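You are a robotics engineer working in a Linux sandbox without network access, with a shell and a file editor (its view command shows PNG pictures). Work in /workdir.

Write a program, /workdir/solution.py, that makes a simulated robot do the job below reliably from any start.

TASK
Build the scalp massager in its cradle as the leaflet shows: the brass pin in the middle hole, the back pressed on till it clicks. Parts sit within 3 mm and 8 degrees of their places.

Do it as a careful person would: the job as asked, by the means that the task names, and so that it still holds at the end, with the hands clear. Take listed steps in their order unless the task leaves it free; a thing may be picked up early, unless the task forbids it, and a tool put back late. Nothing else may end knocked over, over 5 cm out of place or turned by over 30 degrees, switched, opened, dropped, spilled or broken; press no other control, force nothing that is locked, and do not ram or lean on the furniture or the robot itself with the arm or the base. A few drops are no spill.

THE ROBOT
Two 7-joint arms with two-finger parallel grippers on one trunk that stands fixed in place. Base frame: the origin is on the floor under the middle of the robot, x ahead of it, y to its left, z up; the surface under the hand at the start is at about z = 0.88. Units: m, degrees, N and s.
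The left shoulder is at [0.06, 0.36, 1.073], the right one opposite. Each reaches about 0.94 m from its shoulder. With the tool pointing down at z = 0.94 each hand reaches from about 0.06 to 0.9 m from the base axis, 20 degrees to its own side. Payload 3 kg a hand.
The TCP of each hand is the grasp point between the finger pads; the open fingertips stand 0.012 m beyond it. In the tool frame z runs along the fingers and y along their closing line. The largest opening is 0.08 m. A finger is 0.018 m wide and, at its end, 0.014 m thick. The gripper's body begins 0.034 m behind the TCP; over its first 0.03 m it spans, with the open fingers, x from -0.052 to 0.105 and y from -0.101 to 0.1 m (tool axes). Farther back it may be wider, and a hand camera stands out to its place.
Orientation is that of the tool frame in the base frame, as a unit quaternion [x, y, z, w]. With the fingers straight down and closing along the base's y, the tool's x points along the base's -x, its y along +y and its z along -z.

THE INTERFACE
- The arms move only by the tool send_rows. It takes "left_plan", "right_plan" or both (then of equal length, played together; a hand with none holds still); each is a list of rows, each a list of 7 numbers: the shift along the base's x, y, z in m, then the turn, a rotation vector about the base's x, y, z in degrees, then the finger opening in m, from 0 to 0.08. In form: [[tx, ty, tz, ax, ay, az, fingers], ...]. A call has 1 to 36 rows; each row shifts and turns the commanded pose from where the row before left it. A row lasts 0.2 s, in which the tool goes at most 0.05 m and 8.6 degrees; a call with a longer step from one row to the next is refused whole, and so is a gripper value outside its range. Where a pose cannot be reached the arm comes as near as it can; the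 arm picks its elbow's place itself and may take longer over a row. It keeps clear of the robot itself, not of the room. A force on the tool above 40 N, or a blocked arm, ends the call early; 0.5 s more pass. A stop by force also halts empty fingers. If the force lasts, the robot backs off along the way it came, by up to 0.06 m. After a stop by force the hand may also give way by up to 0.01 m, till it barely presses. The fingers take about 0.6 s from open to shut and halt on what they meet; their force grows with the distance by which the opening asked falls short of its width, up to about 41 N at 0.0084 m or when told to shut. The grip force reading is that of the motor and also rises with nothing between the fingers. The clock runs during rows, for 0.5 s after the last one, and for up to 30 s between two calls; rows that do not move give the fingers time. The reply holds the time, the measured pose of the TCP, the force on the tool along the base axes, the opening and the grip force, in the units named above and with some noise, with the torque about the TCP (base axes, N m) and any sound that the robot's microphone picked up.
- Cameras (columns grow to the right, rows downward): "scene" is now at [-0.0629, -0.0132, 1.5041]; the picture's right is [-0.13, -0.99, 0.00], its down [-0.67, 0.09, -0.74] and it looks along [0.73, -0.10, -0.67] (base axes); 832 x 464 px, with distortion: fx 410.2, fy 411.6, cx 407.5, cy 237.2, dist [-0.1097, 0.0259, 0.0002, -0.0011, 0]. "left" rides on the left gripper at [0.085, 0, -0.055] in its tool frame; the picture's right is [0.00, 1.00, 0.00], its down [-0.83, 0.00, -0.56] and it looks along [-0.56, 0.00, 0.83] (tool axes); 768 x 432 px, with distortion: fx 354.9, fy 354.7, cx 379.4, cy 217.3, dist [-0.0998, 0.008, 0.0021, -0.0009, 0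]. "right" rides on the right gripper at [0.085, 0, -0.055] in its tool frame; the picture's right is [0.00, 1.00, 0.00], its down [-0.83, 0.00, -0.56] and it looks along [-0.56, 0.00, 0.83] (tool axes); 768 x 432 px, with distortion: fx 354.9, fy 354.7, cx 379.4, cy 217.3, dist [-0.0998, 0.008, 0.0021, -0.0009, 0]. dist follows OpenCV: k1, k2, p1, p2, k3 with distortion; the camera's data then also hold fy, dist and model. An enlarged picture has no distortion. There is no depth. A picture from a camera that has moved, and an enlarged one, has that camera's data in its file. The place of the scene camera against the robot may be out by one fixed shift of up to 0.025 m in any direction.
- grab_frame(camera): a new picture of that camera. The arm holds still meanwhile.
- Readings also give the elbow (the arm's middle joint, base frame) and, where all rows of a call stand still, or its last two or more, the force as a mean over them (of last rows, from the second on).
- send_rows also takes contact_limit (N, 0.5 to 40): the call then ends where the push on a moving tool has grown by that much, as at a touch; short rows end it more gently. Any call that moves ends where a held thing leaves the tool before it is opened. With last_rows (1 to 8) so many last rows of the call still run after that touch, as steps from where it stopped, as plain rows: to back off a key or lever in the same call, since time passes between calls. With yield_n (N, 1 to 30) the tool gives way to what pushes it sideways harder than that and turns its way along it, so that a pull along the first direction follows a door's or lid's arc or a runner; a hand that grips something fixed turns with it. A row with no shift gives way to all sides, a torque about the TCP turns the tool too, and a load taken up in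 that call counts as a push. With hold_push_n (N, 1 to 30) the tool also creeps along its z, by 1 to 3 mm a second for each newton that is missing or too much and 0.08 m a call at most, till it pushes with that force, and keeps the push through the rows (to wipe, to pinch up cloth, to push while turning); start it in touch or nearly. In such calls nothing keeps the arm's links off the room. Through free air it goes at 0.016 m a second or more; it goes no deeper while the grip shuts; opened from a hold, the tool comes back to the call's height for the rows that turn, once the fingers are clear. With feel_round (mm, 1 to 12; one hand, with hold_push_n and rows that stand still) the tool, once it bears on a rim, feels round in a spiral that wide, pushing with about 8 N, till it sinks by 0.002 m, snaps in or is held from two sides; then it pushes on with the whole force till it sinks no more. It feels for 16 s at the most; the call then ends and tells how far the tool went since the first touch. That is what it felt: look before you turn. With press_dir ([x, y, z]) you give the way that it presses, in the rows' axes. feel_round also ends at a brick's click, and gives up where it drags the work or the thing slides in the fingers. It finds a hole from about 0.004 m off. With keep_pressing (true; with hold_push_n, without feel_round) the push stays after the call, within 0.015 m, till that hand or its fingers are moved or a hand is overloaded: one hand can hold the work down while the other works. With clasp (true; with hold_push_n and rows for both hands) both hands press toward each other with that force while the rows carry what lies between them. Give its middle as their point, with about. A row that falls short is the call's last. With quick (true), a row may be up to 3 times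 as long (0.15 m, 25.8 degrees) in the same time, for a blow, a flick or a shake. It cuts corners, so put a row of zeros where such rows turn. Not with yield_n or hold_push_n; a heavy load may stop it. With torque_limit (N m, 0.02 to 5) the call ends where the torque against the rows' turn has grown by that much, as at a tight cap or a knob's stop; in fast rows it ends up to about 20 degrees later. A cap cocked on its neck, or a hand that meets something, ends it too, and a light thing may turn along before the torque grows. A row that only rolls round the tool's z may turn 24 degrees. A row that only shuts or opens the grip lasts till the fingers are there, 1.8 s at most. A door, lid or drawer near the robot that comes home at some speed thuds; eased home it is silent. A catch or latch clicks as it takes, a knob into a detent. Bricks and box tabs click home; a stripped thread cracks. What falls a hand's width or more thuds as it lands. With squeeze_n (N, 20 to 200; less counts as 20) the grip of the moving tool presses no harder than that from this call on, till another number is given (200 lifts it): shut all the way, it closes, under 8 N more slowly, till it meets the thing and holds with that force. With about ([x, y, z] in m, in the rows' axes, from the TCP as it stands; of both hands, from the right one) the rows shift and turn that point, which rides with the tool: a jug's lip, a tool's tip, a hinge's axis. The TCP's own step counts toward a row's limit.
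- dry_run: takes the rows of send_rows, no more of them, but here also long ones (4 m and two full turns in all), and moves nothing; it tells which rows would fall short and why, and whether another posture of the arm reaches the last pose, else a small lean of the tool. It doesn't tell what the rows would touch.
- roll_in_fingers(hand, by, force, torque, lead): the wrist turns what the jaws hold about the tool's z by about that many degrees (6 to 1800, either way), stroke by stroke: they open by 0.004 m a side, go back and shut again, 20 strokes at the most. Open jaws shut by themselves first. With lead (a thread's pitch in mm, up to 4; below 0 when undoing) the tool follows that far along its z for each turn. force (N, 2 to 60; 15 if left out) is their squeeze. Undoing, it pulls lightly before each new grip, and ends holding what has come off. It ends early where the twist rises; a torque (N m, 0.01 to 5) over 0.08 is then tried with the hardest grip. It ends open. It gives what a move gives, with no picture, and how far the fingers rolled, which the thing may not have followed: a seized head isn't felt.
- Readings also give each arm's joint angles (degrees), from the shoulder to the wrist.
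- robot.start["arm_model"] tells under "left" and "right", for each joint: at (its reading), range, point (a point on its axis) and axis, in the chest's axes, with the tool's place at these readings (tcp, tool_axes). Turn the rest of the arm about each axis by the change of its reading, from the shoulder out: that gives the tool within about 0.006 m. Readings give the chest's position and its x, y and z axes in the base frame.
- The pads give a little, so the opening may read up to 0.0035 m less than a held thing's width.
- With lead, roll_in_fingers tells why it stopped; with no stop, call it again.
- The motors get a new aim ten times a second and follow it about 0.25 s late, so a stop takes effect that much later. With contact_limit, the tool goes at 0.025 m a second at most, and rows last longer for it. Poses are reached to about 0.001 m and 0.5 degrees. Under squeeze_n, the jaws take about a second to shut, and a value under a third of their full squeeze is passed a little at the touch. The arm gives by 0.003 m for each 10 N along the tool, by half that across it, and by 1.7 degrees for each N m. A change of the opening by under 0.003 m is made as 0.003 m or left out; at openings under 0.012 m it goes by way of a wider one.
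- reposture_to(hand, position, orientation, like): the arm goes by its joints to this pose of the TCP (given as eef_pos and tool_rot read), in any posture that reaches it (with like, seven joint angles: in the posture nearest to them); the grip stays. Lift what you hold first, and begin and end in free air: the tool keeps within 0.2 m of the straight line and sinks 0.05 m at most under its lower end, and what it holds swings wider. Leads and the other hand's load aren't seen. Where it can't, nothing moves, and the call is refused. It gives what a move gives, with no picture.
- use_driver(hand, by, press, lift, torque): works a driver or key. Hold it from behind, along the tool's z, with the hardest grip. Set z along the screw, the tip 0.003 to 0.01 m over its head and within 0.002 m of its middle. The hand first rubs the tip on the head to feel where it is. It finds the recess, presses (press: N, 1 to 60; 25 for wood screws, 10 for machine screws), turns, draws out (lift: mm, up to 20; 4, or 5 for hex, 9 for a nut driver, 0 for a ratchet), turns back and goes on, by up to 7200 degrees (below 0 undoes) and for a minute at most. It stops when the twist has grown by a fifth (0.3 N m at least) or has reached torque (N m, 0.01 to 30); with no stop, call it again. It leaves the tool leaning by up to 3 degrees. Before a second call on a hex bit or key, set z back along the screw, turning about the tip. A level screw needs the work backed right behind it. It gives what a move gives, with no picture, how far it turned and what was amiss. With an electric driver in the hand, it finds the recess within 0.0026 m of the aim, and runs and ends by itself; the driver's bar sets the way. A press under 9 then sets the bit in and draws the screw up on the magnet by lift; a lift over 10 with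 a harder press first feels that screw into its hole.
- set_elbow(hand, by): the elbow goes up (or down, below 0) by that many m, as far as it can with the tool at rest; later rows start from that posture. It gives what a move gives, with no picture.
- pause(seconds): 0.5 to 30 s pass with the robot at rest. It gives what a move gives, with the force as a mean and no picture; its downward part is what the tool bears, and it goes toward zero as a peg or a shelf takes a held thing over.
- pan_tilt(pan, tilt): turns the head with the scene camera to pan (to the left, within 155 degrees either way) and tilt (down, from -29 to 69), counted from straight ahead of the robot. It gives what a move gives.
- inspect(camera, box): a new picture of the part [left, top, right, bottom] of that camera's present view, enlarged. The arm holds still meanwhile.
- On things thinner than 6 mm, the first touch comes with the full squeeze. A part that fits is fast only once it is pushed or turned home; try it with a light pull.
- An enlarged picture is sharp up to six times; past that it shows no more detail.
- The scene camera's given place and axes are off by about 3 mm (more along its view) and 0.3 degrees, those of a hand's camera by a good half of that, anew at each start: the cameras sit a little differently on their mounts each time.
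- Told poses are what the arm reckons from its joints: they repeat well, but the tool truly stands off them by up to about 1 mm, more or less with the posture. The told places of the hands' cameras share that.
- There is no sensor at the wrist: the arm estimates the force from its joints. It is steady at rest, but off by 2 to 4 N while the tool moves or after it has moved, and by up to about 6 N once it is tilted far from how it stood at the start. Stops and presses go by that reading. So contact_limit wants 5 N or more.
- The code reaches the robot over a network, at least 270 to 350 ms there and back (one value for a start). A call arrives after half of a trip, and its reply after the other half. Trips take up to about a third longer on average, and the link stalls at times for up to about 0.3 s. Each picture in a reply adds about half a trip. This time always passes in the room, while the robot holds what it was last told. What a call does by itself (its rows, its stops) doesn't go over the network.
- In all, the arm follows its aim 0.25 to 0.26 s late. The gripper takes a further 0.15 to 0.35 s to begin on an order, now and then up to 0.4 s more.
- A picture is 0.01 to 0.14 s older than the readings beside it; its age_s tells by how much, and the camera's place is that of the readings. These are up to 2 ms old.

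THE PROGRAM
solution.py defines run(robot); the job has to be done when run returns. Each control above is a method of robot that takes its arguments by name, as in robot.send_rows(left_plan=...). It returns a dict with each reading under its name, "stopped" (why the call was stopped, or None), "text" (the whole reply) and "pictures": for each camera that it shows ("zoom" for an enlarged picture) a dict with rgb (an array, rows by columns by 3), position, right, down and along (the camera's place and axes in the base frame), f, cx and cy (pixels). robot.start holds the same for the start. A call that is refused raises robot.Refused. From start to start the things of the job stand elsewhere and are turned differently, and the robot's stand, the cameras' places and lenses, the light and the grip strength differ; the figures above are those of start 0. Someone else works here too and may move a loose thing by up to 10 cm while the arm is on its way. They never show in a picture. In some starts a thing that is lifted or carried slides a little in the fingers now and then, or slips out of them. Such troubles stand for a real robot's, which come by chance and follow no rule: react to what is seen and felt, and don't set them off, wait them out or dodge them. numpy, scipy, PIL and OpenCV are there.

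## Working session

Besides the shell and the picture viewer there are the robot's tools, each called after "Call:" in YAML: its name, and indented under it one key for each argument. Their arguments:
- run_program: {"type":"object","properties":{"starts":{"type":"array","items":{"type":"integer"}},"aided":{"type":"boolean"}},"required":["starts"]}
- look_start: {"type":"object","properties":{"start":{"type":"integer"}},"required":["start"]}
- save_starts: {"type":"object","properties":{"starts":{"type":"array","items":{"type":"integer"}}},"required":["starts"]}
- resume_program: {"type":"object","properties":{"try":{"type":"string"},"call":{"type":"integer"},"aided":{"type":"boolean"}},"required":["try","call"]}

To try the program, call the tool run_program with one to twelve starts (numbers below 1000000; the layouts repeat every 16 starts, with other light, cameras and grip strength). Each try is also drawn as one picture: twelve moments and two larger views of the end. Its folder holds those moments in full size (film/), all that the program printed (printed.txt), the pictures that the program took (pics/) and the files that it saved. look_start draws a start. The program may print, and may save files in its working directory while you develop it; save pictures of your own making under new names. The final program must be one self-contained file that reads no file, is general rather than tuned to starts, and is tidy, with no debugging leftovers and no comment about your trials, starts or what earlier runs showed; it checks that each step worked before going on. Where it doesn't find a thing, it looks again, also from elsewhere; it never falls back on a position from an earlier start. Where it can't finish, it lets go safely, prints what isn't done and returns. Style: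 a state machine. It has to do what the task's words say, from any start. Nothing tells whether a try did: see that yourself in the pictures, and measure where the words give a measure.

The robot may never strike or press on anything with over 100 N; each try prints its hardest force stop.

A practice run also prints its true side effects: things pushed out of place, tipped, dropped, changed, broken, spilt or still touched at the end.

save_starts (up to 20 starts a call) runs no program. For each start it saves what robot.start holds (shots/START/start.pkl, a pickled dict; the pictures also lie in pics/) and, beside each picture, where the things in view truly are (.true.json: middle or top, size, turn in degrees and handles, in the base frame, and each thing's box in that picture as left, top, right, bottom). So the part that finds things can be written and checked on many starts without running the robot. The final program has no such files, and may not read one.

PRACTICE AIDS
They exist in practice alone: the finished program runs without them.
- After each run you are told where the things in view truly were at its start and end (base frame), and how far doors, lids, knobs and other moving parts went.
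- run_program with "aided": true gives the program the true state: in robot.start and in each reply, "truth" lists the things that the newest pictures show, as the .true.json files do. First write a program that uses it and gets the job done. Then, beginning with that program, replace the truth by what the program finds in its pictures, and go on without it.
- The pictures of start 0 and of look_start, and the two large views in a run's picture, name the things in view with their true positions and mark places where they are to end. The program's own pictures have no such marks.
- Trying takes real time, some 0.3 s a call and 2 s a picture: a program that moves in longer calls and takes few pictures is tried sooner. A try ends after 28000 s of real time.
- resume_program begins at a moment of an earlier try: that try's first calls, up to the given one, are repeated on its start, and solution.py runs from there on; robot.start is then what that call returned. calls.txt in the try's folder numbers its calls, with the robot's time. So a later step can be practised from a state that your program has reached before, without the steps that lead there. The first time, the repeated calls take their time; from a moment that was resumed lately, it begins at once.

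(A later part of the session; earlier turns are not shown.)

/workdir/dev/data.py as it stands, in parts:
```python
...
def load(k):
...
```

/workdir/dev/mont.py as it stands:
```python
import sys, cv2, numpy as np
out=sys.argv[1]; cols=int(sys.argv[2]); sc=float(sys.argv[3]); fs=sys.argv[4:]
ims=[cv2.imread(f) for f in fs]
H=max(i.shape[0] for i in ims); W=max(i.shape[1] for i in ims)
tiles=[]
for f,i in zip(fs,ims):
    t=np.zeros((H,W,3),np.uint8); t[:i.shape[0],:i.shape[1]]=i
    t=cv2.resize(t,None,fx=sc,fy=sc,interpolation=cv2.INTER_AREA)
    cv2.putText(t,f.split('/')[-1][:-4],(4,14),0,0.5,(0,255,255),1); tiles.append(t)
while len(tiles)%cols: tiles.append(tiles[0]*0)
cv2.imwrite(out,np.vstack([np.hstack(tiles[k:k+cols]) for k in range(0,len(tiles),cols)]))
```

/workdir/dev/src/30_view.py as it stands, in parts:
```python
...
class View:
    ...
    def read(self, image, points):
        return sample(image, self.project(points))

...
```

View /workdir/runs/024_start320/film.png

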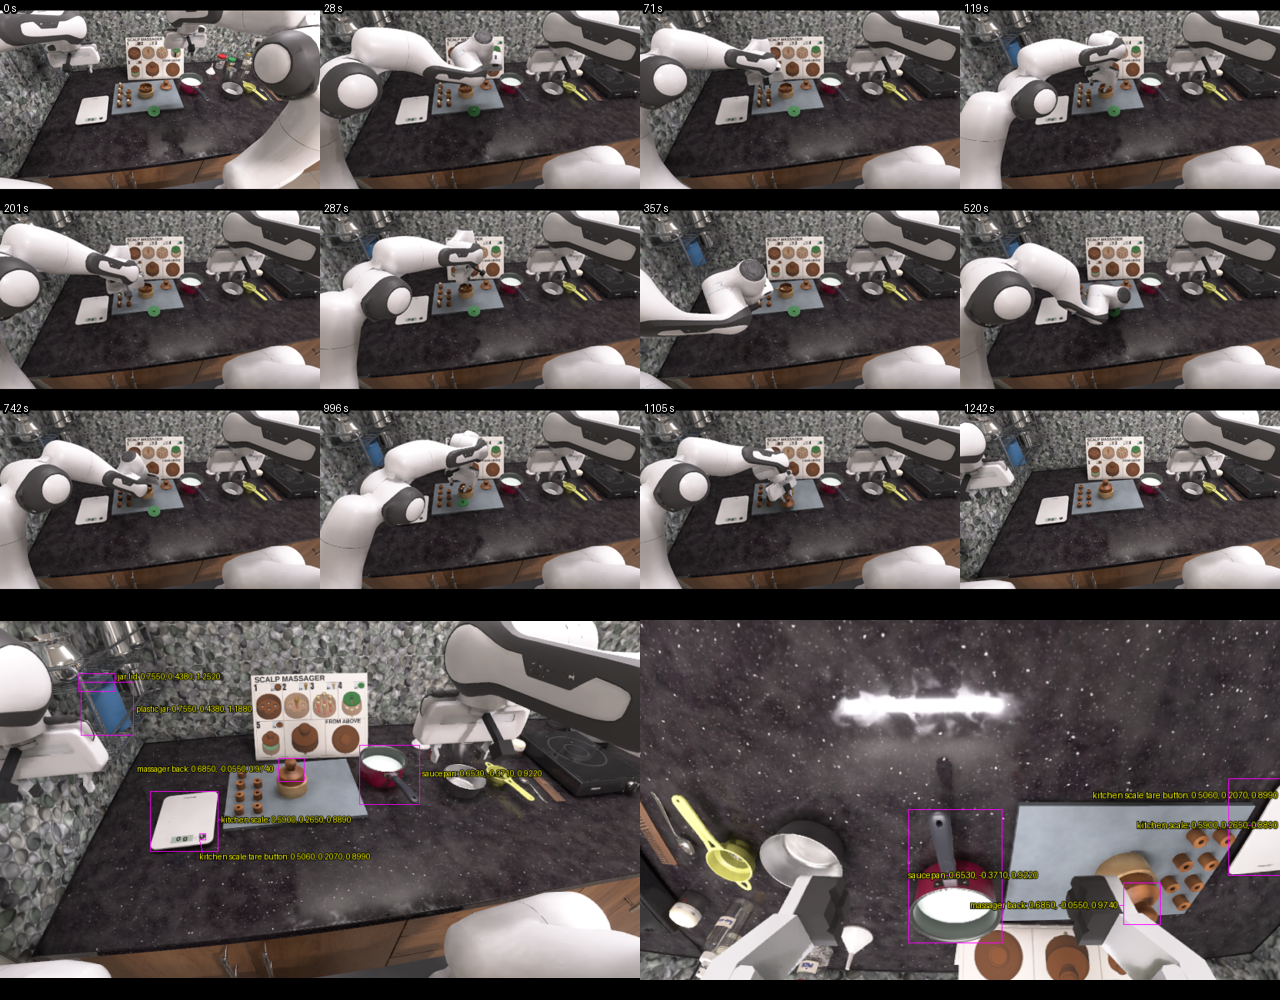

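```bash
cd /workdir/dev && P=../runs/024_start320/pics; python3 mont.py m0.png 2 0.75 $P/418_left.png $P/426_zoom.png $P/432_left.png $P/435_zoom.png $P/471_zoom.png $P/496_left.png; sed -n 372,384p ../runs/024_start320/calls.txt
cat > pins.py <<'EOF'
"""for each run: the last hand picture that looks into the head before the disc covers it, and the last picture"""
import sys,glob,json,os,cv2,numpy as np
sys.path.insert(0,'/workdir/dev')
tiles=[]
for a in sys.argv[2:]:
    d,x,y=a.split(':'); c=np.array([float(x),float(y),0.94]); best=None; last=None
    for f in sorted(glob.glob(d+'/pics/*.json'),key=lambda f:int(os.path.basename(f).split('_')[0])):
        if 'zoom' in f or 'scene' in f or 'true' in f: continue
        p=json.load(open(f)); o=c-p['position']; z=o@p['along']
        if z<=0: continue
        u,v=o@p['right']/z*p['f']+p['cx'],o@p['down']/z*p['f']+p['cy']; r=int(0.052/z*p['f'])
        if not(np.hypot(u-p['cx'],v-p['cy'])<45 and z<0.24 and -o[2]/np.linalg.norm(o)>0.88): continue
        im=cv2.imread(f[:-4]+'png'); t=cv2.resize(im[max(int(v)-r,0):int(v)+r,int(u)-r:int(u)+r],(190,190)); m=t[70:120,70:120].astype(int)
        green=(m[...,1]>1.25*m[...,2]).mean()>0.5
        if green and not isinstance(best,tuple): best=(best,t)
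        elif not isinstance(best,tuple): best=t
        last=t
    col=np.vstack([*best,last]); cv2.putText(col,d.split('start')[-1],(4,14),0,0.5,(0,255,255),1); tiles.append(col)
cv2.imwrite(sys.argv[1],np.hstack(tiles))
EOF
R=../runs/024_start; python3 pins.py m1.png ${R}320:.685:-.055 ${R}321:.735:.045 ${R}322:.735:.045 ${R}323:.685:-.005 ${R}324:.685:.045 ${R}325:.735:-.055
```

```text
372 1059.2 s send_rows
373 1063.8 s send_rows
374 1066.0 s send_rows
375 1069.6 s send_rows
376 1073.5 s send_rows
377 1073.8 s inspect
378 1076.7 s send_rows
379 1079.4 s send_rows
380 1082.9 s send_rows
381 1086.3 s send_rows
382 1089.7 s send_rows
383 1090.0 s grab_frame
384 1092.2 s pauseTraceback (most recent call last):
  File "/workdir/dev/pins.py", line 18, in <module>
    col=np.vstack([*best,last]); cv2.putText(col,d.split('start')[-1],(4,14),0,0.5,(0,255,255),1); tiles.append(col)
    return _nx.concatenate(arrs, 0, dtype=dtype, casting=casting)
           ~~~~~~~~~~~~~~~^^^^^^^^^^^^^^^^^^^^^^^^^^^^^^^^^^^^^^^
ValueError: all the input arrays must have same number of dimensions, but the array at index 0 has 2 dimension(s) and the array at index 190 has 3 dimension(s)
```

View /workdir/dev/m0.png

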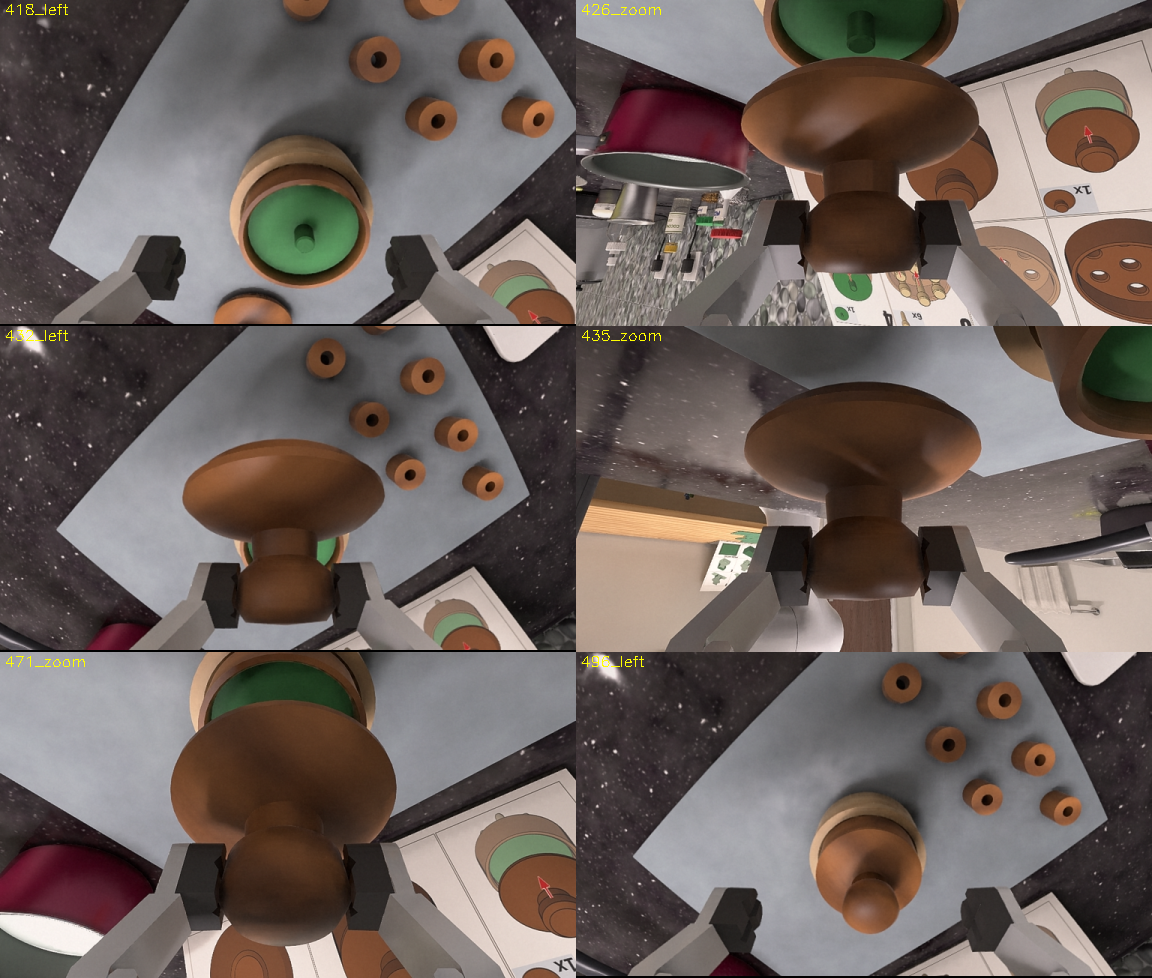

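View /workdir/dev/m1.png

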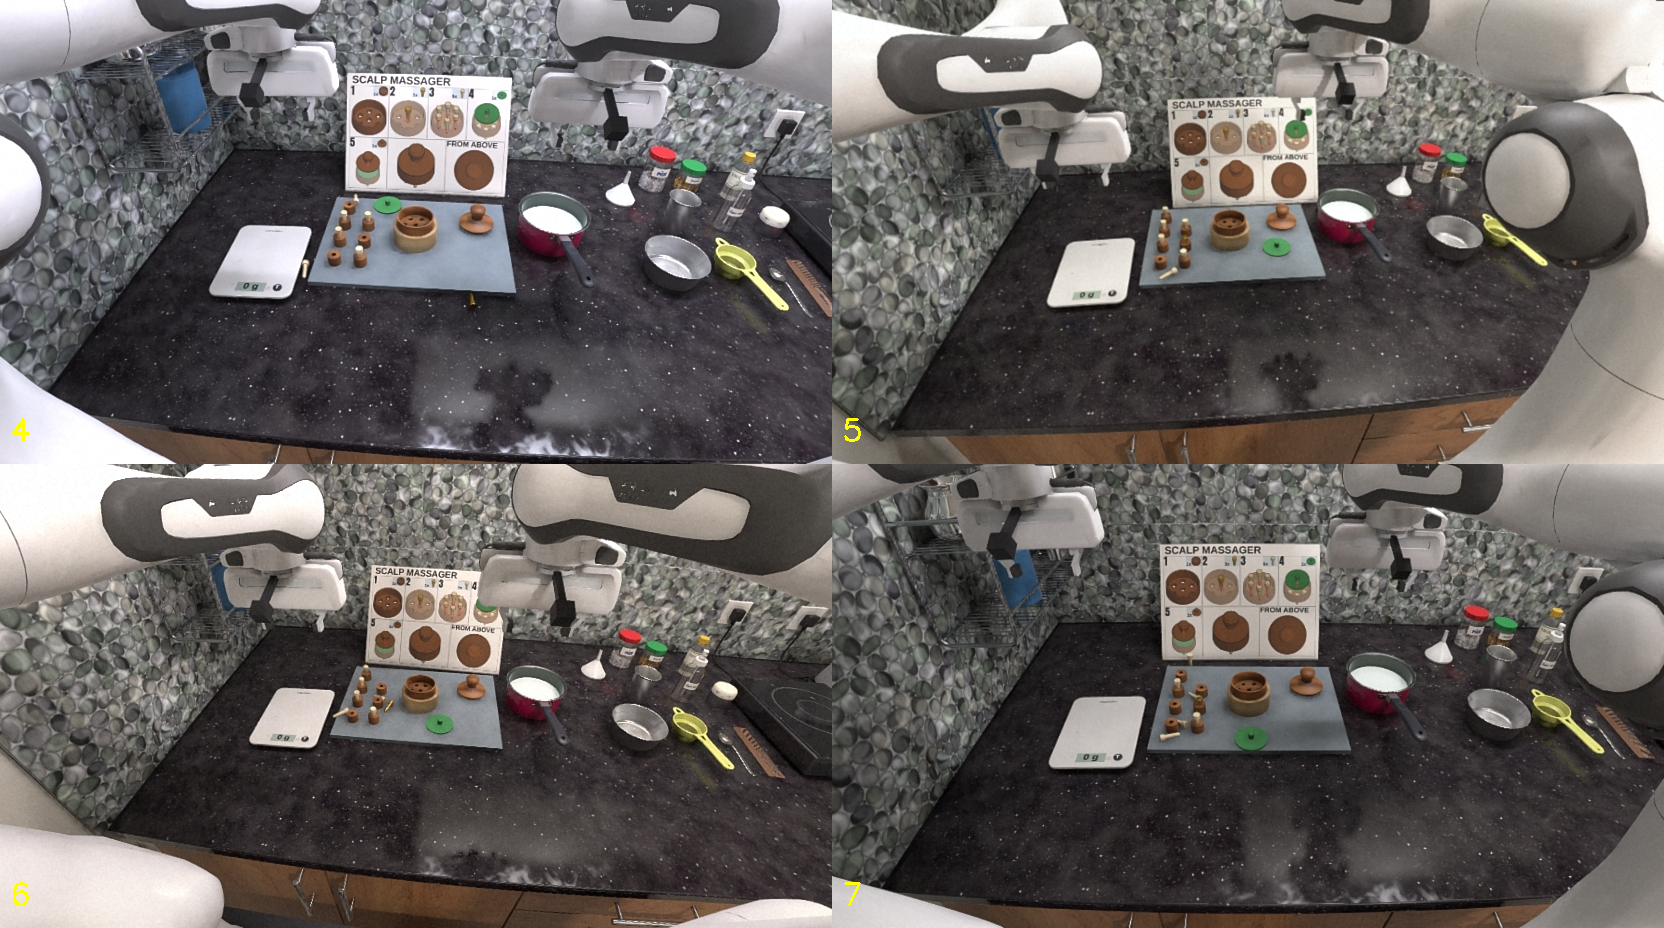

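```bash
cd /workdir/dev && rm m1.png && python3 - <<'EOF'
s=open('pins.py').read()
s=s.replace("green=(m[...,1]>1.25*m[...,2]).mean()>0.5","green=(m[...,1]>1.25*m[...,2]).mean()>0.5")
s=s.replace("np.hypot(u-p['cx'],v-p['cy'])<45 and z<0.24 and -o[2]/np.linalg.norm(o)>0.88","np.hypot(u-p['cx'],v-p['cy'])<110 and z<0.3 and -o[2]/np.linalg.norm(o)>0.88 and v>r")
open('pins.py','w').write(s)
EOF
R=../runs/024_start; python3 pins.py m1.png ${R}320:.685:-.055 ${R}321:.735:.045 ${R}322:.735:.045 ${R}323:.685:-.005 ${R}324:.685:.045 ${R}325:.735:-.055 2>&1 | tail -1; cat ../runs/024_start320/pics/418_left.json | head -c 600
```

```text
ValueError: all the input arrays must have same number of dimensions, but the array at index 0 has 2 dimension(s) and the array at index 190 has 3 dimension(s)
{"position": [0.6114, 0.0167, 1.0899], "right": [0.7671, 0.6416, -0.0034], "down": [0.6019, -0.7176, 0.3505], "along": [0.2224, -0.2708, -0.9366], "f": 354.9, "cx": 379.4, "cy": 217.3, "fy": 354.7, "dist": [-0.0998, 0.008, 0.0021, -0.0009, 0], "model": "radial", "age_s": 0.118}
```

```bash
cd /workdir/dev && sed -i "s/<110 and z<0.3 and -o\[2\]\/np.linalg.norm(o)>0.88/<130 and z<0.2 and z>0.15 and -o[2]\/np.linalg.norm(o)>0.8/" pins.py; R=../runs/024_start; python3 pins.py m1.png ${R}320:.685:-.055 ${R}321:.735:.045 ${R}322:.735:.045 ${R}323:.685:-.005 ${R}324:.685:.045 ${R}325:.735:-.055 2>&1 | tail -1; ls m1.png
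```

```text
ValueError: all the input arrays must have same number of dimensions, but the array at index 0 has 2 dimension(s) and the array at index 190 has 3 dimension(s)ls: cannot access 'm1.png': No such file or directory
```

```bash
cd /workdir/dev && cat > pins.py <<'EOF'
"""for each run: the last look into the head before the disc covers it, the first with the disc, and the last picture"""
import sys,glob,json,os,cv2,numpy as np
tiles=[]
for a in sys.argv[2:]:
    d,x,y=a.split(':'); c=np.array([float(x),float(y),0.95]); seq=[]
    for f in sorted(glob.glob(d+'/pics/*.json'),key=lambda f:int(os.path.basename(f).split('_')[0])):
        if 'zoom' in f or 'scene' in f or 'true' in f: continue
        p=json.load(open(f)); o=c-p['position']; z=o@p['along']
        if z<=0 or abs(p['along'][2]+0.937)>0.02: continue
        u,v=o@p['right']/z*p['f']+p['cx'],o@p['down']/z*p['f']+p['cy']; r=int(0.052/z*p['f'])
        if abs(u-p['cx'])>30 or not 0.12<z<0.22 or v<r: continue
        im=cv2.imread(f[:-4]+'png'); t=cv2.resize(im[max(int(v)-r,0):int(v)+r,int(u)-r:int(u)+r],(190,190)); m=t[70:120,70:120].astype(int)
        seq.append(((m[...,1]>1.25*m[...,2]).mean()>0.5,t))
    k=next((i for i,s in enumerate(seq) if s[0]),len(seq)-1)
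    col=np.vstack([seq[k-1][1],seq[k][1],seq[-1][1]]); cv2.putText(col,d.split('start')[-1],(4,14),0,0.5,(0,255,255),1); tiles.append(col)
cv2.imwrite(sys.argv[1],np.hstack(tiles))
EOF
R=../runs/024_start; python3 pins.py m1.png ${R}320:.685:-.055 ${R}321:.735:.045 ${R}322:.735:.045 ${R}323:.685:-.005 ${R}324:.685:.045 ${R}325:.735:-.055 2>&1 | tail -1; ls m1.png
```

```text
m1.png
```

View /workdir/dev/m1.png

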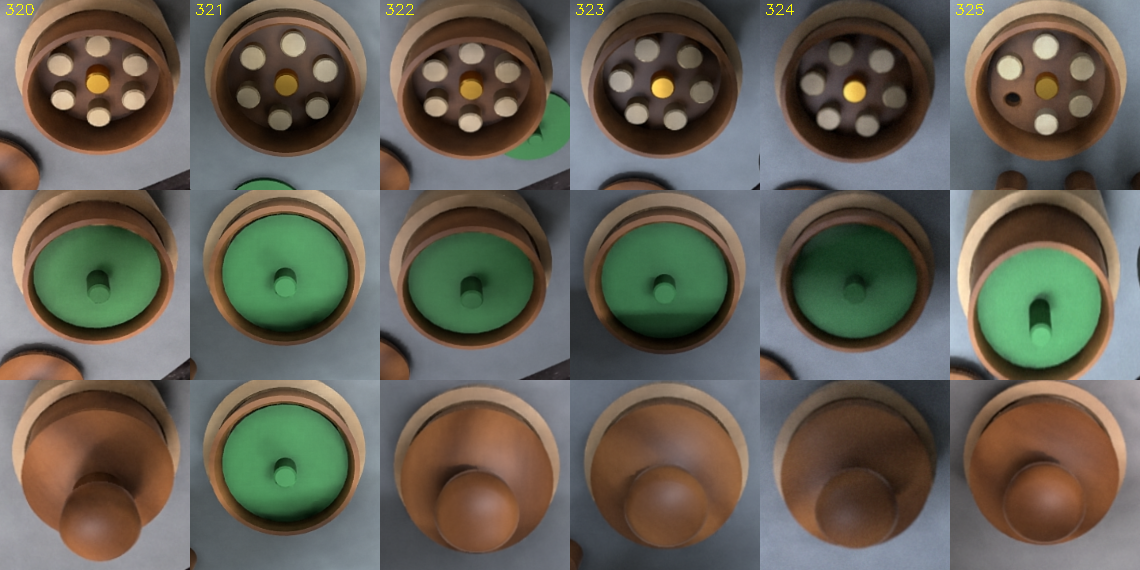

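```bash
cd /workdir/dev && P=../runs/024_start325/pics; ls $P/*.png | xargs -n1 basename | sort -n | tail -18 | tr '\n' ' '; F=$(ls $P/*.png | sort -t/ -k5 -n | tail -14 | head -5); G=$(ls ../runs/024_start321/pics/*.png | sort -t/ -k5 -n | tail -1); python3 mont.py m0.png 3 0.5 $F $G
```

```text
209_zoom.png 219_left.png 221_left.png 223_left.png 225_left.png 227_left.png 230_left.png 232_left.png 239_zoom.png 247_left.png 253_right.png 255_right.png 257_right.png 259_right.png 261_right.png 263_right.png 270_zoom.png 298_right.png 
```

View /workdir/dev/m0.png

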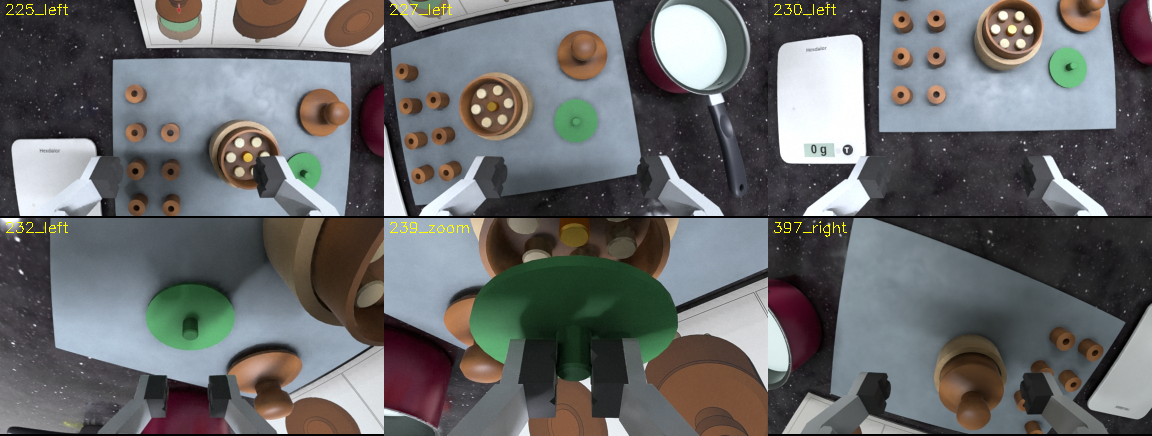

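Call:
run_program:
  starts: [326,327,328,329,330]

```text
start 326: the program ran to its end; ended at 721 s after 265 calls; force stops 0; side effects: none; picture: runs/025_start326/film.png
truly, at the start (base frame, m): brass pin middle [0.648, 0.126, 0.898], turned 67.0 degrees; wooden pin middle [0.609, 0.245, 0.897], turned 37.0 degrees; wooden pin middle [0.595, 0.155, 0.914], turned -90.0 degrees; wooden pin middle [0.655, 0.21, 0.914], turned -90.0 degrees; wooden pin middle [0.715, 0.21, 0.914], turned -90.0 degrees; wooden pin middle [0.684, 0.157, 0.897], turned -34.0 degrees; wooden pin middle [0.775, 0.21, 0.914], turned -90.0 degrees; pressure disc middle [0.6, -0.012, 0.901], turned -85.0 degrees; massager back middle [0.745, -0.095, 0.919], turned -90.0 degrees; saucepan middle [0.653, -0.271, 0.922], turned -175.0 degrees; kitchen scale tare button middle [0.506, 0.307, 0.899], slid to -0.0 (shut 0.0, open 0.002); massager head middle [0.685, 0.045, 0.939], turned -90.0 degrees; plastic jar middle [0.755, 0.538, 1.188], turned -90.0 degrees; kitchen scale middle [0.59, 0.365, 0.889], turned -88.0 degrees; massager parts board middle [0.685, 0.045, 0.906], turned -90.0 degrees
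truly, at the end (base frame, m): pressure disc middle [0.685, 0.045, 0.951], turned -86.0 degrees; massager back middle [0.685, 0.045, 0.974], turned -90.0 degrees; kitchen scale tare button middle [0.506, 0.307, 0.899], slid to -0.0 (shut 0.0, open 0.002); kitchen scale middle [0.59, 0.365, 0.889], turned -88.0 degrees; steel bowl middle [0.625, -0.515, 0.906], turned -90.0 degrees; plastic jar middle [0.755, 0.538, 1.188], turned -90.0 degrees; saucepan middle [0.653, -0.271, 0.922], turned -175.0 degrees
truly, parts that move: kitchen scale tare button slides from 0 (shut) to 2 (open) mm: -0 at the start, -0 to -0 on the way, -0 at the end; top drawer unit drawer slides from 0 (shut) to 475 (open) mm: 0 at the start, 0 to 0 on the way, 0 at the end
The massager is built and its back has clicked home.

start 327: the program ran to its end; ended at 730 s after 264 calls; force stops 0; side effects: none; picture: runs/025_start327/film.png
truly, at the start (base frame, m): brass pin middle [0.655, 0.105, 0.911], turned -90.0 degrees; wooden pin middle [0.569, 0.161, 0.897], turned -153.0 degrees; wooden pin middle [0.595, 0.105, 0.914], turned -90.0 degrees; wooden pin middle [0.613, 0.147, 0.897], turned -32.0 degrees; wooden pin middle [0.715, 0.16, 0.914], turned -90.0 degrees; wooden pin middle [0.702, 0.121, 0.897], turned -44.0 degrees; wooden pin middle [0.842, 0.144, 0.902], turned 172.0 degrees; pressure disc middle [0.566, -0.009, 0.901], turned -39.0 degrees; massager back middle [0.745, -0.145, 0.919], turned -90.0 degrees; jar lid middle [0.755, 0.488, 1.252], turned -90.0 degrees; plastic jar middle [0.755, 0.488, 1.188], turned -90.0 degrees; saucepan middle [0.653, -0.321, 0.922], turned -175.0 degrees; kitchen scale middle [0.59, 0.315, 0.889],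 turned -88.0 degrees; kitchen scale tare button middle [0.506, 0.257, 0.899], slid to -0.0 (shut 0.0, open 0.002); massager head middle [0.685, -0.005, 0.939], turned -90.0 degrees
truly, at the end (base frame, m): massager back middle [0.685, -0.005, 0.974], turned -91.0 degrees; kitchen scale tare button middle [0.506, 0.257, 0.899], slid to -0.0 (shut 0.0, open 0.002); kitchen scale middle [0.59, 0.315, 0.889], turned -88.0 degrees; plastic jar middle [0.755, 0.488, 1.188], turned -90.0 degrees; jar lid middle [0.755, 0.488, 1.252], turned -90.0 degrees; saucepan middle [0.653, -0.321, 0.922], turned -175.0 degrees
truly, parts that move: kitchen scale tare button slides from 0 (shut) to 2 (open) mm: -0 at the start, -0 to -0 on the way, -0 at the end
The massager is built and its back has clicked home.

start 328: the program ran to its end; ended at 798 s after 297 calls; force stops 0; side effects: none; picture: runs/025_start328/film.png
truly, at the start (base frame, m): brass pin middle [0.655, 0.105, 0.911], turned -90.0 degrees; wooden pin middle [0.569, 0.149, 0.897], turned 176.0 degrees; wooden pin middle [0.614, 0.071, 0.897], turned 30.0 degrees; wooden pin middle [0.655, 0.16, 0.914], turned -90.0 degrees; wooden pin middle [0.715, 0.16, 0.914], turned -90.0 degrees; wooden pin middle [0.69, 0.088, 0.897], turned 50.0 degrees; wooden pin middle [0.775, 0.16, 0.914], turned -90.0 degrees; pressure disc middle [0.792, 0.011, 0.901], turned 12.0 degrees; massager back middle [0.769, -0.124, 0.919], turned -93.0 degrees; kitchen scale tare button middle [0.506, 0.257, 0.899], slid to -0.0 (shut 0.0, open 0.002); saucepan middle [0.653, -0.321, 0.922], turned -175.0 degrees; kitchen scale middle [0.59, 0.315, 0.889], turned -88.0 degrees; massager head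 middle [0.685, -0.005, 0.939], turned -90.0 degrees; massager parts board middle [0.685, -0.005, 0.906], turned -90.0 degrees; plastic jar middle [0.755, 0.488, 1.188], turned -90.0 degrees
truly, at the end (base frame, m): massager back middle [0.685, -0.005, 0.974], turned -88.0 degrees; kitchen scale tare button middle [0.506, 0.257, 0.899], slid to -0.0 (shut 0.0, open 0.002); kitchen scale middle [0.59, 0.315, 0.889], turned -88.0 degrees; plastic jar middle [0.755, 0.488, 1.188], turned -90.0 degrees; jar lid middle [0.755, 0.488, 1.252], turned -90.0 degrees; saucepan middle [0.653, -0.321, 0.922], turned -175.0 degrees
truly, parts that move: kitchen scale tare button slides from 0 (shut) to 2 (open) mm: -0 at the start, -0 to -0 on the way, -0 at the end
Setback: the fingers did not close on the wooden pin
The massager is built and its back has clicked home.

start 329: the program ran to its end; ended at 811 s after 294 calls; force stops 0; side effects: none; picture: runs/025_start329/film.png
truly, at the start (base frame, m): brass pin middle [0.655, 0.105, 0.911], turned -90.0 degrees; wooden pin middle [0.566, 0.165, 0.897], turned 4.0 degrees; wooden pin middle [0.607, 0.07, 0.897], turned 116.0 degrees; wooden pin middle [0.655, 0.16, 0.914], turned -90.0 degrees; wooden pin middle [0.715, 0.16, 0.914], turned -90.0 degrees; wooden pin middle [0.709, 0.065, 0.897], turned -175.0 degrees; wooden pin middle [0.807, 0.147, 0.897], turned 156.0 degrees; pressure disc middle [0.804, 0.064, 0.901], turned 120.0 degrees; massager back middle [0.745, -0.145, 0.919], turned -90.0 degrees; plastic jar middle [0.755, 0.488, 1.188], turned -90.0 degrees; saucepan middle [0.653, -0.321, 0.922], turned -175.0 degrees; kitchen scale middle [0.59, 0.315, 0.889],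 turned -88.0 degrees; kitchen scale tare button middle [0.506, 0.257, 0.899], slid to -0.0 (shut 0.0, open 0.002); massager head middle [0.685, -0.005, 0.939], turned -90.0 degrees; massager parts board middle [0.685, -0.005, 0.906], turned -90.0 degrees
truly, at the end (base frame, m): pressure disc middle [0.685, -0.004, 0.951], turned 122.0 degrees; massager back middle [0.685, -0.005, 0.974], turned -86.0 degrees; kitchen scale tare button middle [0.506, 0.257, 0.899], slid to -0.0 (shut 0.0, open 0.002); kitchen scale middle [0.59, 0.315, 0.889], turned -88.0 degrees; plastic jar middle [0.755, 0.488, 1.188], turned -90.0 degrees; jar lid middle [0.755, 0.488, 1.252], turned -90.0 degrees; saucepan middle [0.653, -0.321, 0.922], turned -175.0 degrees
truly, parts that move: kitchen scale tare button slides from 0 (shut) to 2 (open) mm: -0 at the start, -0 to -0 on the way, -0 at the end
The massager is built and its back has clicked home.

start 330: the program ran to its end; ended at 1172 s after 403 calls; force stops 0; side effects: none; picture: runs/025_start330/film.png
truly, at the start (base frame, m): brass pin middle [0.655, 0.205, 0.911], turned -90.0 degrees; wooden pin middle [0.624, 0.326, 0.899], turned -11.0 degrees; wooden pin middle [0.595, 0.205, 0.914], turned -90.0 degrees; wooden pin middle [0.655, 0.26, 0.914], turned -90.0 degrees; wooden pin middle [0.715, 0.26, 0.914], turned -90.0 degrees; wooden pin middle [0.67, 0.162, 0.897], turned 112.0 degrees; wooden pin middle [0.822, 0.25, 0.897], turned 171.0 degrees; pressure disc middle [0.557, 0.015, 0.901], turned -153.0 degrees; massager back middle [0.745, -0.045, 0.919], turned -90.0 degrees; kitchen scale tare button middle [0.506, 0.357, 0.899], slid to -0.0 (shut 0.0, open 0.002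); kitchen scale middle [0.59, 0.415, 0.889], turned -88.0 degrees; jar lid middle [0.755, 0.588, 1.252], turned -90.0 degrees; plastic jar middle [0.755, 0.588, 1.188], turned -90.0 degrees; saucepan middle [0.653, -0.221, 0.922], turned -175.0 degrees; massager head middle [0.685, 0.095, 0.939], turned -90.0 degrees; massager parts board middle [0.685, 0.095, 0.906], turned -90.0 degrees
truly, at the end (base frame, m): pressure disc middle [0.686, 0.096, 0.951], turned -153.0 degrees; massager back middle [0.685, 0.095, 0.974], turned -75.0 degrees; kitchen scale tare button middle [0.506, 0.357, 0.899], slid to -0.0 (shut 0.0, open 0.002); kitchen scale middle [0.59, 0.415, 0.889], turned -88.0 degrees; steel bowl middle [0.625, -0.465, 0.906], turned -90.0 degrees
truly, parts that move: kitchen scale tare button slides from 0 (shut) to 2 (open) mm: -0 at the start, -0 to -0 on the way, -0 at the end
Setback: the left arm was stopped on its way (stopped in row 19 (left hand): the held thing left the tool; the commanded pose is now the measured one)
Setback: the left arm was stopped on its way (stopped in row 10 (left hand): the held thing left the tool; the commanded pose is now the measured one)
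No wooden pin is in sight; looking again.
The massager is built and its back has clicked home.
```

```bash
cd /workdir/dev && cat > pins.py <<'EOF'
"""for each run: the last two steep pictures of the head before the disc covers it, the first with the disc, and the last"""
import sys,glob,json,os,cv2,numpy as np
tiles=[]
for a in sys.argv[2:]:
    d,x,y=a.split(':'); c=np.array([float(x),float(y),0.95]); seq=[]
    for f in sorted(glob.glob(d+'/pics/*.json'),key=lambda f:int(os.path.basename(f).split('_')[0])):
        if 'zoom' in f or 'scene' in f or 'true' in f: continue
        p=json.load(open(f)); o=c-p['position']; z=o@p['along']
        if z<=0.1: continue
        x_,y_=o@p['right']/z,o@p['down']/z; k=1-0.1*(x_*x_+y_*y_); u,v=x_*k*p['f']+p['cx'],y_*k*p['f']+p['cy']; r=int(0.052/z*p['f'])
        if not(r<u<768-r and r<v<432-r) or -o[2]/np.linalg.norm(o)<0.75: continue
        im=cv2.imread(f[:-4]+'png'); t=cv2.resize(im[int(v)-r:int(v)+r,int(u)-r:int(u)+r],(170,170),interpolation=cv2.INTER_CUBIC); m=t[65:105,65:105].astype(int)
        seq.append(((m[...,1]>1.25*m[...,2]).mean()>0.5,t,-o[2]/np.linalg.norm(o)))
    k=next((i for i,s in enumerate(seq) if s[0]),len(seq)-1)
    col=np.vstack([max(seq[k-4:k],key=lambda s:s[2])[1],seq[k][1],seq[-1][1]]); cv2.putText(col,d.split('start')[-1],(4,14),0,0.5,(0,255,255),1); tiles.append(col)
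cv2.imwrite(sys.argv[1],np.hstack(tiles))
EOF
rm m1.png; R=../runs/025_start; python3 pins.py m1.png ${R}326:.685:.045 ${R}327:.685:-.005 ${R}328:.685:-.005 ${R}329:.685:-.005 ${R}330:.685:.095 2>&1 | tail -1
```

```text
(no output)
```

View /workdir/dev/m1.png

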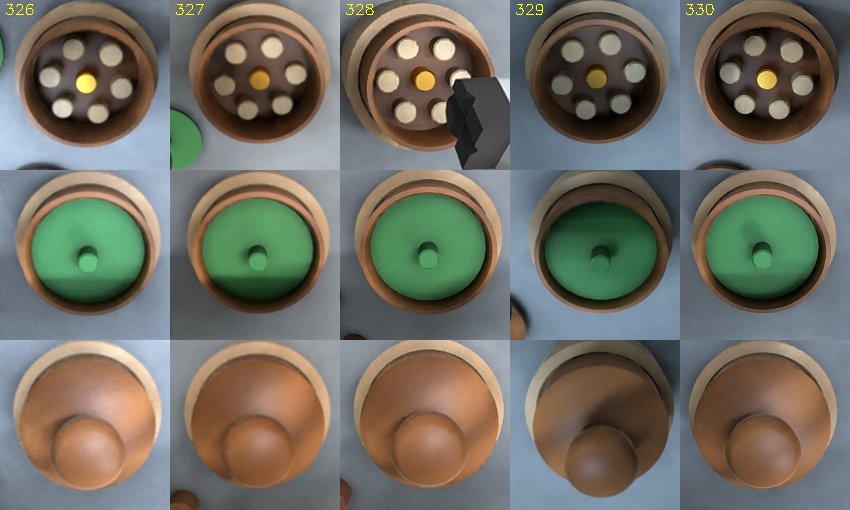

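Call:
run_program:
  starts: [331,332,333,334,335]

```text
start 331: the program ran to its end; ended at 691 s after 251 calls; force stops 0; side effects: none; picture: runs/026_start331/film.png
truly, at the start (base frame, m): brass pin middle [0.607, -0.062, 0.898], turned 32.0 degrees; wooden pin middle [0.566, 0.174, 0.897], turned -166.0 degrees; wooden pin middle [0.595, 0.105, 0.914], turned -90.0 degrees; wooden pin middle [0.655, 0.16, 0.914], turned -90.0 degrees; wooden pin middle [0.715, 0.16, 0.914], turned -90.0 degrees; wooden pin middle [0.71, 0.129, 0.897], turned 101.0 degrees; wooden pin middle [0.775, 0.16, 0.914], turned -90.0 degrees; pressure disc middle [0.808, -0.001, 0.901], turned -94.0 degrees; massager back middle [0.745, -0.145, 0.919], turned -90.0 degrees; massager head middle [0.685, -0.005, 0.939], turned -90.0 degrees; saucepan middle [0.653, -0.321, 0.922], turned -175.0 degrees; massager parts board middle [0.685, -0.005, 0.906], turned -90.0 degrees; plastic jar middle [0.755, 0.488, 1.188], turned -90.0 degrees; kitchen scale tare button middle [0.506, 0.257, 0.899], slid to -0.0 (shut 0.0, open 0.002); kitchen scale middle [0.59, 0.315, 0.889], turned -88.0 degrees; massager leaflet middle [0.979, 0.024, 1.013], turned -91.0 degrees
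truly, at the end (base frame, m): brass pin middle [0.685, -0.005, 0.923], turned 66.0 degrees; wooden pin middle [0.664, 0.007, 0.92], turned -144.0 degrees; wooden pin middle [0.684, 0.019, 0.92], turned -86.0 degrees; wooden pin middle [0.705, -0.017, 0.92], turned -165.0 degrees; wooden pin middle [0.705, 0.007, 0.92], turned -106.0 degrees; wooden pin middle [0.664, -0.017, 0.92], turned 141.0 degrees; wooden pin middle [0.684, -0.029, 0.92], turned -66.0 degrees; pressure disc middle [0.685, -0.005, 0.951], turned -90.0 degrees; massager back middle [0.684, -0.005, 0.974], turned -90.0 degrees; kitchen scale tare button middle [0.506, 0.257, 0.899], slid to -0.0 (shut 0.0, open 0.002); kitchen scale middle [0.59, 0.315, 0.889], turned -88.0 degrees; plastic jar middle [0.755, 0.488, 1.188], turned -90.0 degrees; jar lid middle [0.755, 0.488, 1.252], turned -90.0 degrees; saucepan middle [0.653, -0.321, 0.922], turned -175.0 degrees
truly, parts that move: kitchen scale tare button slides from 0 (shut) to 2 (open) mm: -0 at the start, -0 to -0 on the way, -0 at the end
The massager is built and its back has clicked home.

start 332: the program ran to its end; ended at 502 s after 196 calls; force stops 0; side effects: none; picture: runs/026_start332/film.png
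truly, at the start (base frame, m): brass pin middle [0.655, 0.155, 0.911], turned -90.0 degrees; wooden pin middle [0.555, 0.203, 0.897], turned -18.0 degrees; wooden pin middle [0.595, 0.155, 0.914], turned -90.0 degrees; wooden pin middle [0.655, 0.21, 0.914], turned -90.0 degrees; wooden pin middle [0.715, 0.21, 0.914], turned -90.0 degrees; wooden pin middle [0.715, 0.155, 0.914], turned -90.0 degrees; wooden pin middle [0.775, 0.21, 0.914], turned -90.0 degrees; pressure disc middle [0.583, 0.089, 0.901], turned -158.0 degrees; massager back middle [0.745, -0.095, 0.919], turned -90.0 degrees; saucepan middle [0.653, -0.271, 0.922], turned -175.0 degrees; massager head middle [0.685, 0.045, 0.939], turned -90.0 degrees; kitchen scale tare button middle [0.506, 0.307, 0.899], slid to -0.0 (shut 0.0, open 0.002); jar lid middle [0.755, 0.538, 1.252], turned -90.0 degrees; massager parts board middle [0.685, 0.045, 0.906], turned -90.0 degrees; plastic jar middle [0.755, 0.538, 1.188], turned -90.0 degrees; kitchen scale middle [0.59, 0.365, 0.889], turned -88.0 degrees
truly, at the end (base frame, m): pressure disc middle [0.684, 0.046, 0.951], turned -160.0 degrees; massager back middle [0.685, 0.045, 0.974], turned -92.0 degrees; kitchen scale tare button middle [0.506, 0.307, 0.899], slid to -0.0 (shut 0.0, open 0.002); kitchen scale middle [0.59, 0.365, 0.889], turned -88.0 degrees; steel bowl middle [0.625, -0.515, 0.906], turned -90.0 degrees; plastic jar middle [0.755, 0.538, 1.188], turned -90.0 degrees; saucepan middle [0.653, -0.271, 0.922], turned -175.0 degrees
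truly, parts that move: kitchen scale tare button slides from 0 (shut) to 2 (open) mm: -0 at the start, -0 to -0 on the way, -0 at the end
Setback: a wooden pin does not show in its place
The massager is built and its back has clicked home.

start 333: the program ran to its end; ended at 611 s after 232 calls; force stops 0; side effects: none; picture: runs/026_start333/film.png
truly, at the start (base frame, m): brass pin middle [0.647, 0.038, 0.898], turned 71.0 degrees; wooden pin middle [0.595, 0.11, 0.914], turned -90.0 degrees; wooden pin middle [0.597, 0.035, 0.897], turned 106.0 degrees; wooden pin middle [0.655, 0.11, 0.914], turned -90.0 degrees; wooden pin middle [0.715, 0.11, 0.914], turned -90.0 degrees; wooden pin middle [0.715, 0.055, 0.914], turned -90.0 degrees; wooden pin middle [0.775, 0.11, 0.914], turned -90.0 degrees; pressure disc middle [0.602, -0.071, 0.901], turned -16.0 degrees; massager back middle [0.738, -0.172, 0.919], turned -156.0 degrees; jar lid middle [0.755, 0.438, 1.252], turned -90.0 degrees; plastic jar middle [0.755, 0.438, 1.188], turned -90.0 degrees; massager head middle [0.685, -0.055, 0.939], turned -90.0 degrees; saucepan middle [0.653, -0.371, 0.922], turned -175.0 degrees; massager parts board middle [0.685, -0.055, 0.906], turned -90.0 degrees; kitchen scale middle [0.59, 0.265, 0.889], turned -88.0 degrees; kitchen scale tare button middle [0.506, 0.207, 0.899], slid to -0.0 (shut 0.0, open 0.002)
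truly, at the end (base frame, m): brass pin middle [0.416, -0.287, 0.886], turned 49.0 degrees; wooden pin middle [0.597, 0.035, 0.897], turned 106.0 degrees; pressure disc middle [0.602, -0.071, 0.901], turned -16.0 degrees; saucepan middle [0.653, -0.371, 0.922], turned -175.0 degrees; top drawer unit drawer middle [0.452, -0.575, 0.755], slid to 0.0 (shut 0.0, open 0.475); massager parts board middle [0.685, -0.055, 0.906], turned -90.0 degrees; steel bowl middle [0.625, -0.615, 0.906], turned -90.0 degrees
truly, parts that move: kitchen scale tare button slides from 0 (shut) to 2 (open) mm: -0 at the start, -0 to -0 on the way, -0 at the end; top drawer unit drawer slides from 0 (shut) to 475 (open) mm: 0 at the start, 0 to 0 on the way, 0 at the end; second drawer unit drawer slides from 0 (shut) to 475 (open) mm: 0 at the start, 0 to 0 on the way, 0 at the end
Setback: the brass pin did not come up
No brass pin is in sight; looking again.
Setback: the fingers did not close on the brass pin
Setback: the left arm was stopped on its way (it fell short of its goal)
Setback: the left arm was stopped on its way (it fell short of its goal)
Setback: the left arm was stopped on its way (it fell short of its goal)
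Setback: the left arm was stopped on its way (it fell short of its goal)
Setback: the left arm was stopped on its way (it fell short of its goal)
Setback: the left arm was stopped on its way (it fell short of its goal)
Setback: the left arm was stopped on its way (it fell short of its goal)
Setback: the left arm was stopped on its way (it fell short of its goal)
Setback: the left arm was stopped on its way (it fell short of its goal)
Setback: the left arm was stopped on its way (it fell short of its goal)
Setback: the left arm was stopped on its way (it fell short of its goal)
Setback: the left arm was stopped on its way (it fell short of its goal)
Setback: the left arm was stopped on its way (it fell short of its goal)
Setback: the left arm was stopped on its way (it fell short of its goal)
Setback: the left arm was stopped on its way (it fell short of its goal)
Setback: the left arm was stopped on its way (it fell short of its goal)
Setback: the left arm was stopped on its way (it fell short of its goal)
Setback: the left arm was stopped on its way (it fell short of its goal)
Setback: the left arm was stopped on its way (it fell short of its goal)
Not done: brass pin, wooden pin, pressure disc, back.
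Setback: the left arm was stopped on its way (it fell short of its goal)

start 334: the program ran to its end; ended at 678 s after 241 calls; force stops 0; side effects: none; picture: runs/026_start334/film.png
truly, at the start (base frame, m): brass pin middle [0.655, 0.155, 0.911], turned -90.0 degrees; wooden pin middle [0.639, 0.246, 0.896], turned 157.0 degrees; wooden pin middle [0.595, 0.155, 0.914], turned -90.0 degrees; wooden pin middle [0.655, 0.21, 0.914], turned -90.0 degrees; wooden pin middle [0.715, 0.21, 0.914], turned -90.0 degrees; wooden pin middle [0.692, 0.133, 0.897], turned -172.0 degrees; wooden pin middle [0.775, 0.21, 0.914], turned -90.0 degrees; pressure disc middle [0.577, -0.093, 0.901], turned 167.0 degrees; massager back middle [0.745, -0.095, 0.919], turned -90.0 degrees; kitchen scale tare button middle [0.506, 0.307, 0.899], slid to -0.0 (shut 0.0, open 0.002); kitchen scale middle [0.59, 0.365, 0.889], turned -88.0 degrees; plastic jar middle [0.755, 0.538, 1.188], turned -90.0 degrees; saucepan middle [0.653, -0.271, 0.922], turned -175.0 degrees; massager head middle [0.685, 0.045, 0.939], turned -90.0 degrees; massager parts board middle [0.685, 0.045, 0.906], turned -90.0 degrees
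truly, at the end (base frame, m): massager back middle [0.686, 0.045, 0.974], turned -93.0 degrees; kitchen scale tare button middle [0.506, 0.307, 0.899], slid to -0.0 (shut 0.0, open 0.002); kitchen scale middle [0.59, 0.365, 0.889], turned -88.0 degrees; steel bowl middle [0.625, -0.515, 0.906], turned -90.0 degrees; plastic jar middle [0.755, 0.538, 1.188], turned -90.0 degrees; jar lid middle [0.755, 0.538, 1.252], turned -90.0 degrees; saucepan middle [0.653, -0.271, 0.922], turned -175.0 degrees
truly, parts that move: kitchen scale tare button slides from 0 (shut) to 2 (open) mm: -0 at the start, -0 to -0 on the way, -0 at the end; top drawer unit drawer slides from 0 (shut) to 475 (open) mm: 0 at the start, 0 to 0 on the way, 0 at the end
The massager is built and its back has clicked home.

start 335: the program ran to its end; ended at 821 s after 291 calls; force stops 0; side effects: none; picture: runs/026_start335/film.png
truly, at the start (base frame, m): brass pin middle [0.705, 0.105, 0.911], turned -90.0 degrees; wooden pin middle [0.651, 0.182, 0.897], turned 70.0 degrees; wooden pin middle [0.645, 0.105, 0.914], turned -90.0 degrees; wooden pin middle [0.705, 0.16, 0.914], turned -90.0 degrees; wooden pin middle [0.765, 0.16, 0.914], turned -90.0 degrees; wooden pin middle [0.736, 0.071, 0.898], turned -106.0 degrees; wooden pin middle [0.825, 0.16, 0.914], turned -90.0 degrees; pressure disc middle [0.615, -0.009, 0.901], turned 15.0 degrees; massager back middle [0.795, -0.145, 0.919], turned -90.0 degrees; plastic jar middle [0.805, 0.488, 1.188], turned -90.0 degrees; kitchen scale middle [0.64, 0.315, 0.889], turned -88.0 degrees; kitchen scale tare button middle [0.556, 0.257, 0.899], slid to -0.0 (shut 0.0, open 0.002); saucepan middle [0.703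, -0.321, 0.922], turned -175.0 degrees; massager head middle [0.735, -0.005, 0.939], turned -90.0 degrees; massager parts board middle [0.735, -0.005, 0.906], turned -90.0 degrees
truly, at the end (base frame, m): massager back middle [0.736, -0.005, 0.974], turned -87.0 degrees; kitchen scale tare button middle [0.556, 0.257, 0.899], slid to -0.0 (shut 0.0, open 0.002); kitchen scale middle [0.64, 0.315, 0.889], turned -88.0 degrees
truly, parts that move: kitchen scale tare button slides from 0 (shut) to 2 (open) mm: -0 at the start, -0 to -0 on the way, -0 at the end
Setback: the left arm was stopped on its way (stopped in row 4 (left hand): the held thing left the tool; the commanded pose is now the measured one)
Setback: a brass pin does not show in its place
The massager is built and its back has clicked home.
```

```bash
cd /workdir/dev && awk '{printf "%s:%d:%s ",$1,$2,substr($4,1,4)}' ../runs/026_start333/calls.txt | cut -c1-1700; echo; ls ../runs/026_start333/film
```

```text
1:3:send 2:4:send 3:5:grab 4:9:send 5:9:grab 6:14:send 7:14:grab 8:19:send 9:20:grab 10:23:send 11:24:grab 12:27:send 13:27:grab 14:45:send 15:45:grab 16:48:send 17:53:send 18:54:send 19:58:send 20:67:send 21:67:insp 22:68:send 23:72:send 24:74:send 25:76:send 26:79:send 27:81:set_ 28:89:send 29:92:send 30:94:send 31:94:grab 32:99:send 33:99:grab 34:104:send 35:105:grab 36:108:send 37:108:grab 38:112:send 39:112:grab 40:128:send 41:128:grab 42:131:send 43:136:send 44:137:send 45:140:send 46:146:send 47:147:send 48:151:send 49:153:paus 50:157:send 51:163:send 52:165:send 53:165:grab 54:170:send 55:170:grab 56:175:send 57:176:grab 58:179:send 59:180:grab 60:183:send 61:183:grab 62:187:send 63:187:grab 64:191:send 65:192:grab 66:197:send 67:197:grab 68:200:send 69:201:grab 70:204:send 71:204:grab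 72:228:send 73:228:grab 74:233:send 75:233:grab 76:239:send 77:239:grab 78:242:send 79:243:grab 80:246:send 81:247:grab 82:250:send 83:250:grab 84:255:send 85:255:grab 86:260:send 87:260:grab 88:264:send 89:264:grab 90:267:send 91:267:grab 92:292:send 93:292:grab 94:295:send 95:300:send 96:301:send 97:303:send 98:305:paus 99:308:send 100:314:send 101:316:send 102:316:grab 103:321:send 104:321:grab 105:326:send 106:327:grab 107:330:send 108:331:grab 109:334:send 110:334:grab 111:338:send 112:338:grab 113:342:send 114:343:grab 115:348:send 116:348:grab 117:351:send 118:352:grab 119:355:send 120:355:grab 121:380:send 122:382:paus 123:385:send 124:386:set_ 125:390:send 126:392:send 127:392:grab 128:394:set_ 129:398:send 130:399:grab 131:401:set_ 132:405:send 133:406:grab 134:407:set_ 135:411:send 136:411:grab 137:413:set_ 138:416:send 139:416:grab 140:420:send 141:420:grab 142:422:set_ 

00_0s.png
01_27s.png
02_58s.png
03_90s.png
04_112s.png
05_157s.png
06_187s.png
07_260s.png
08_327s.png
09_426s.png
10_514s.png
11_611s.png
```

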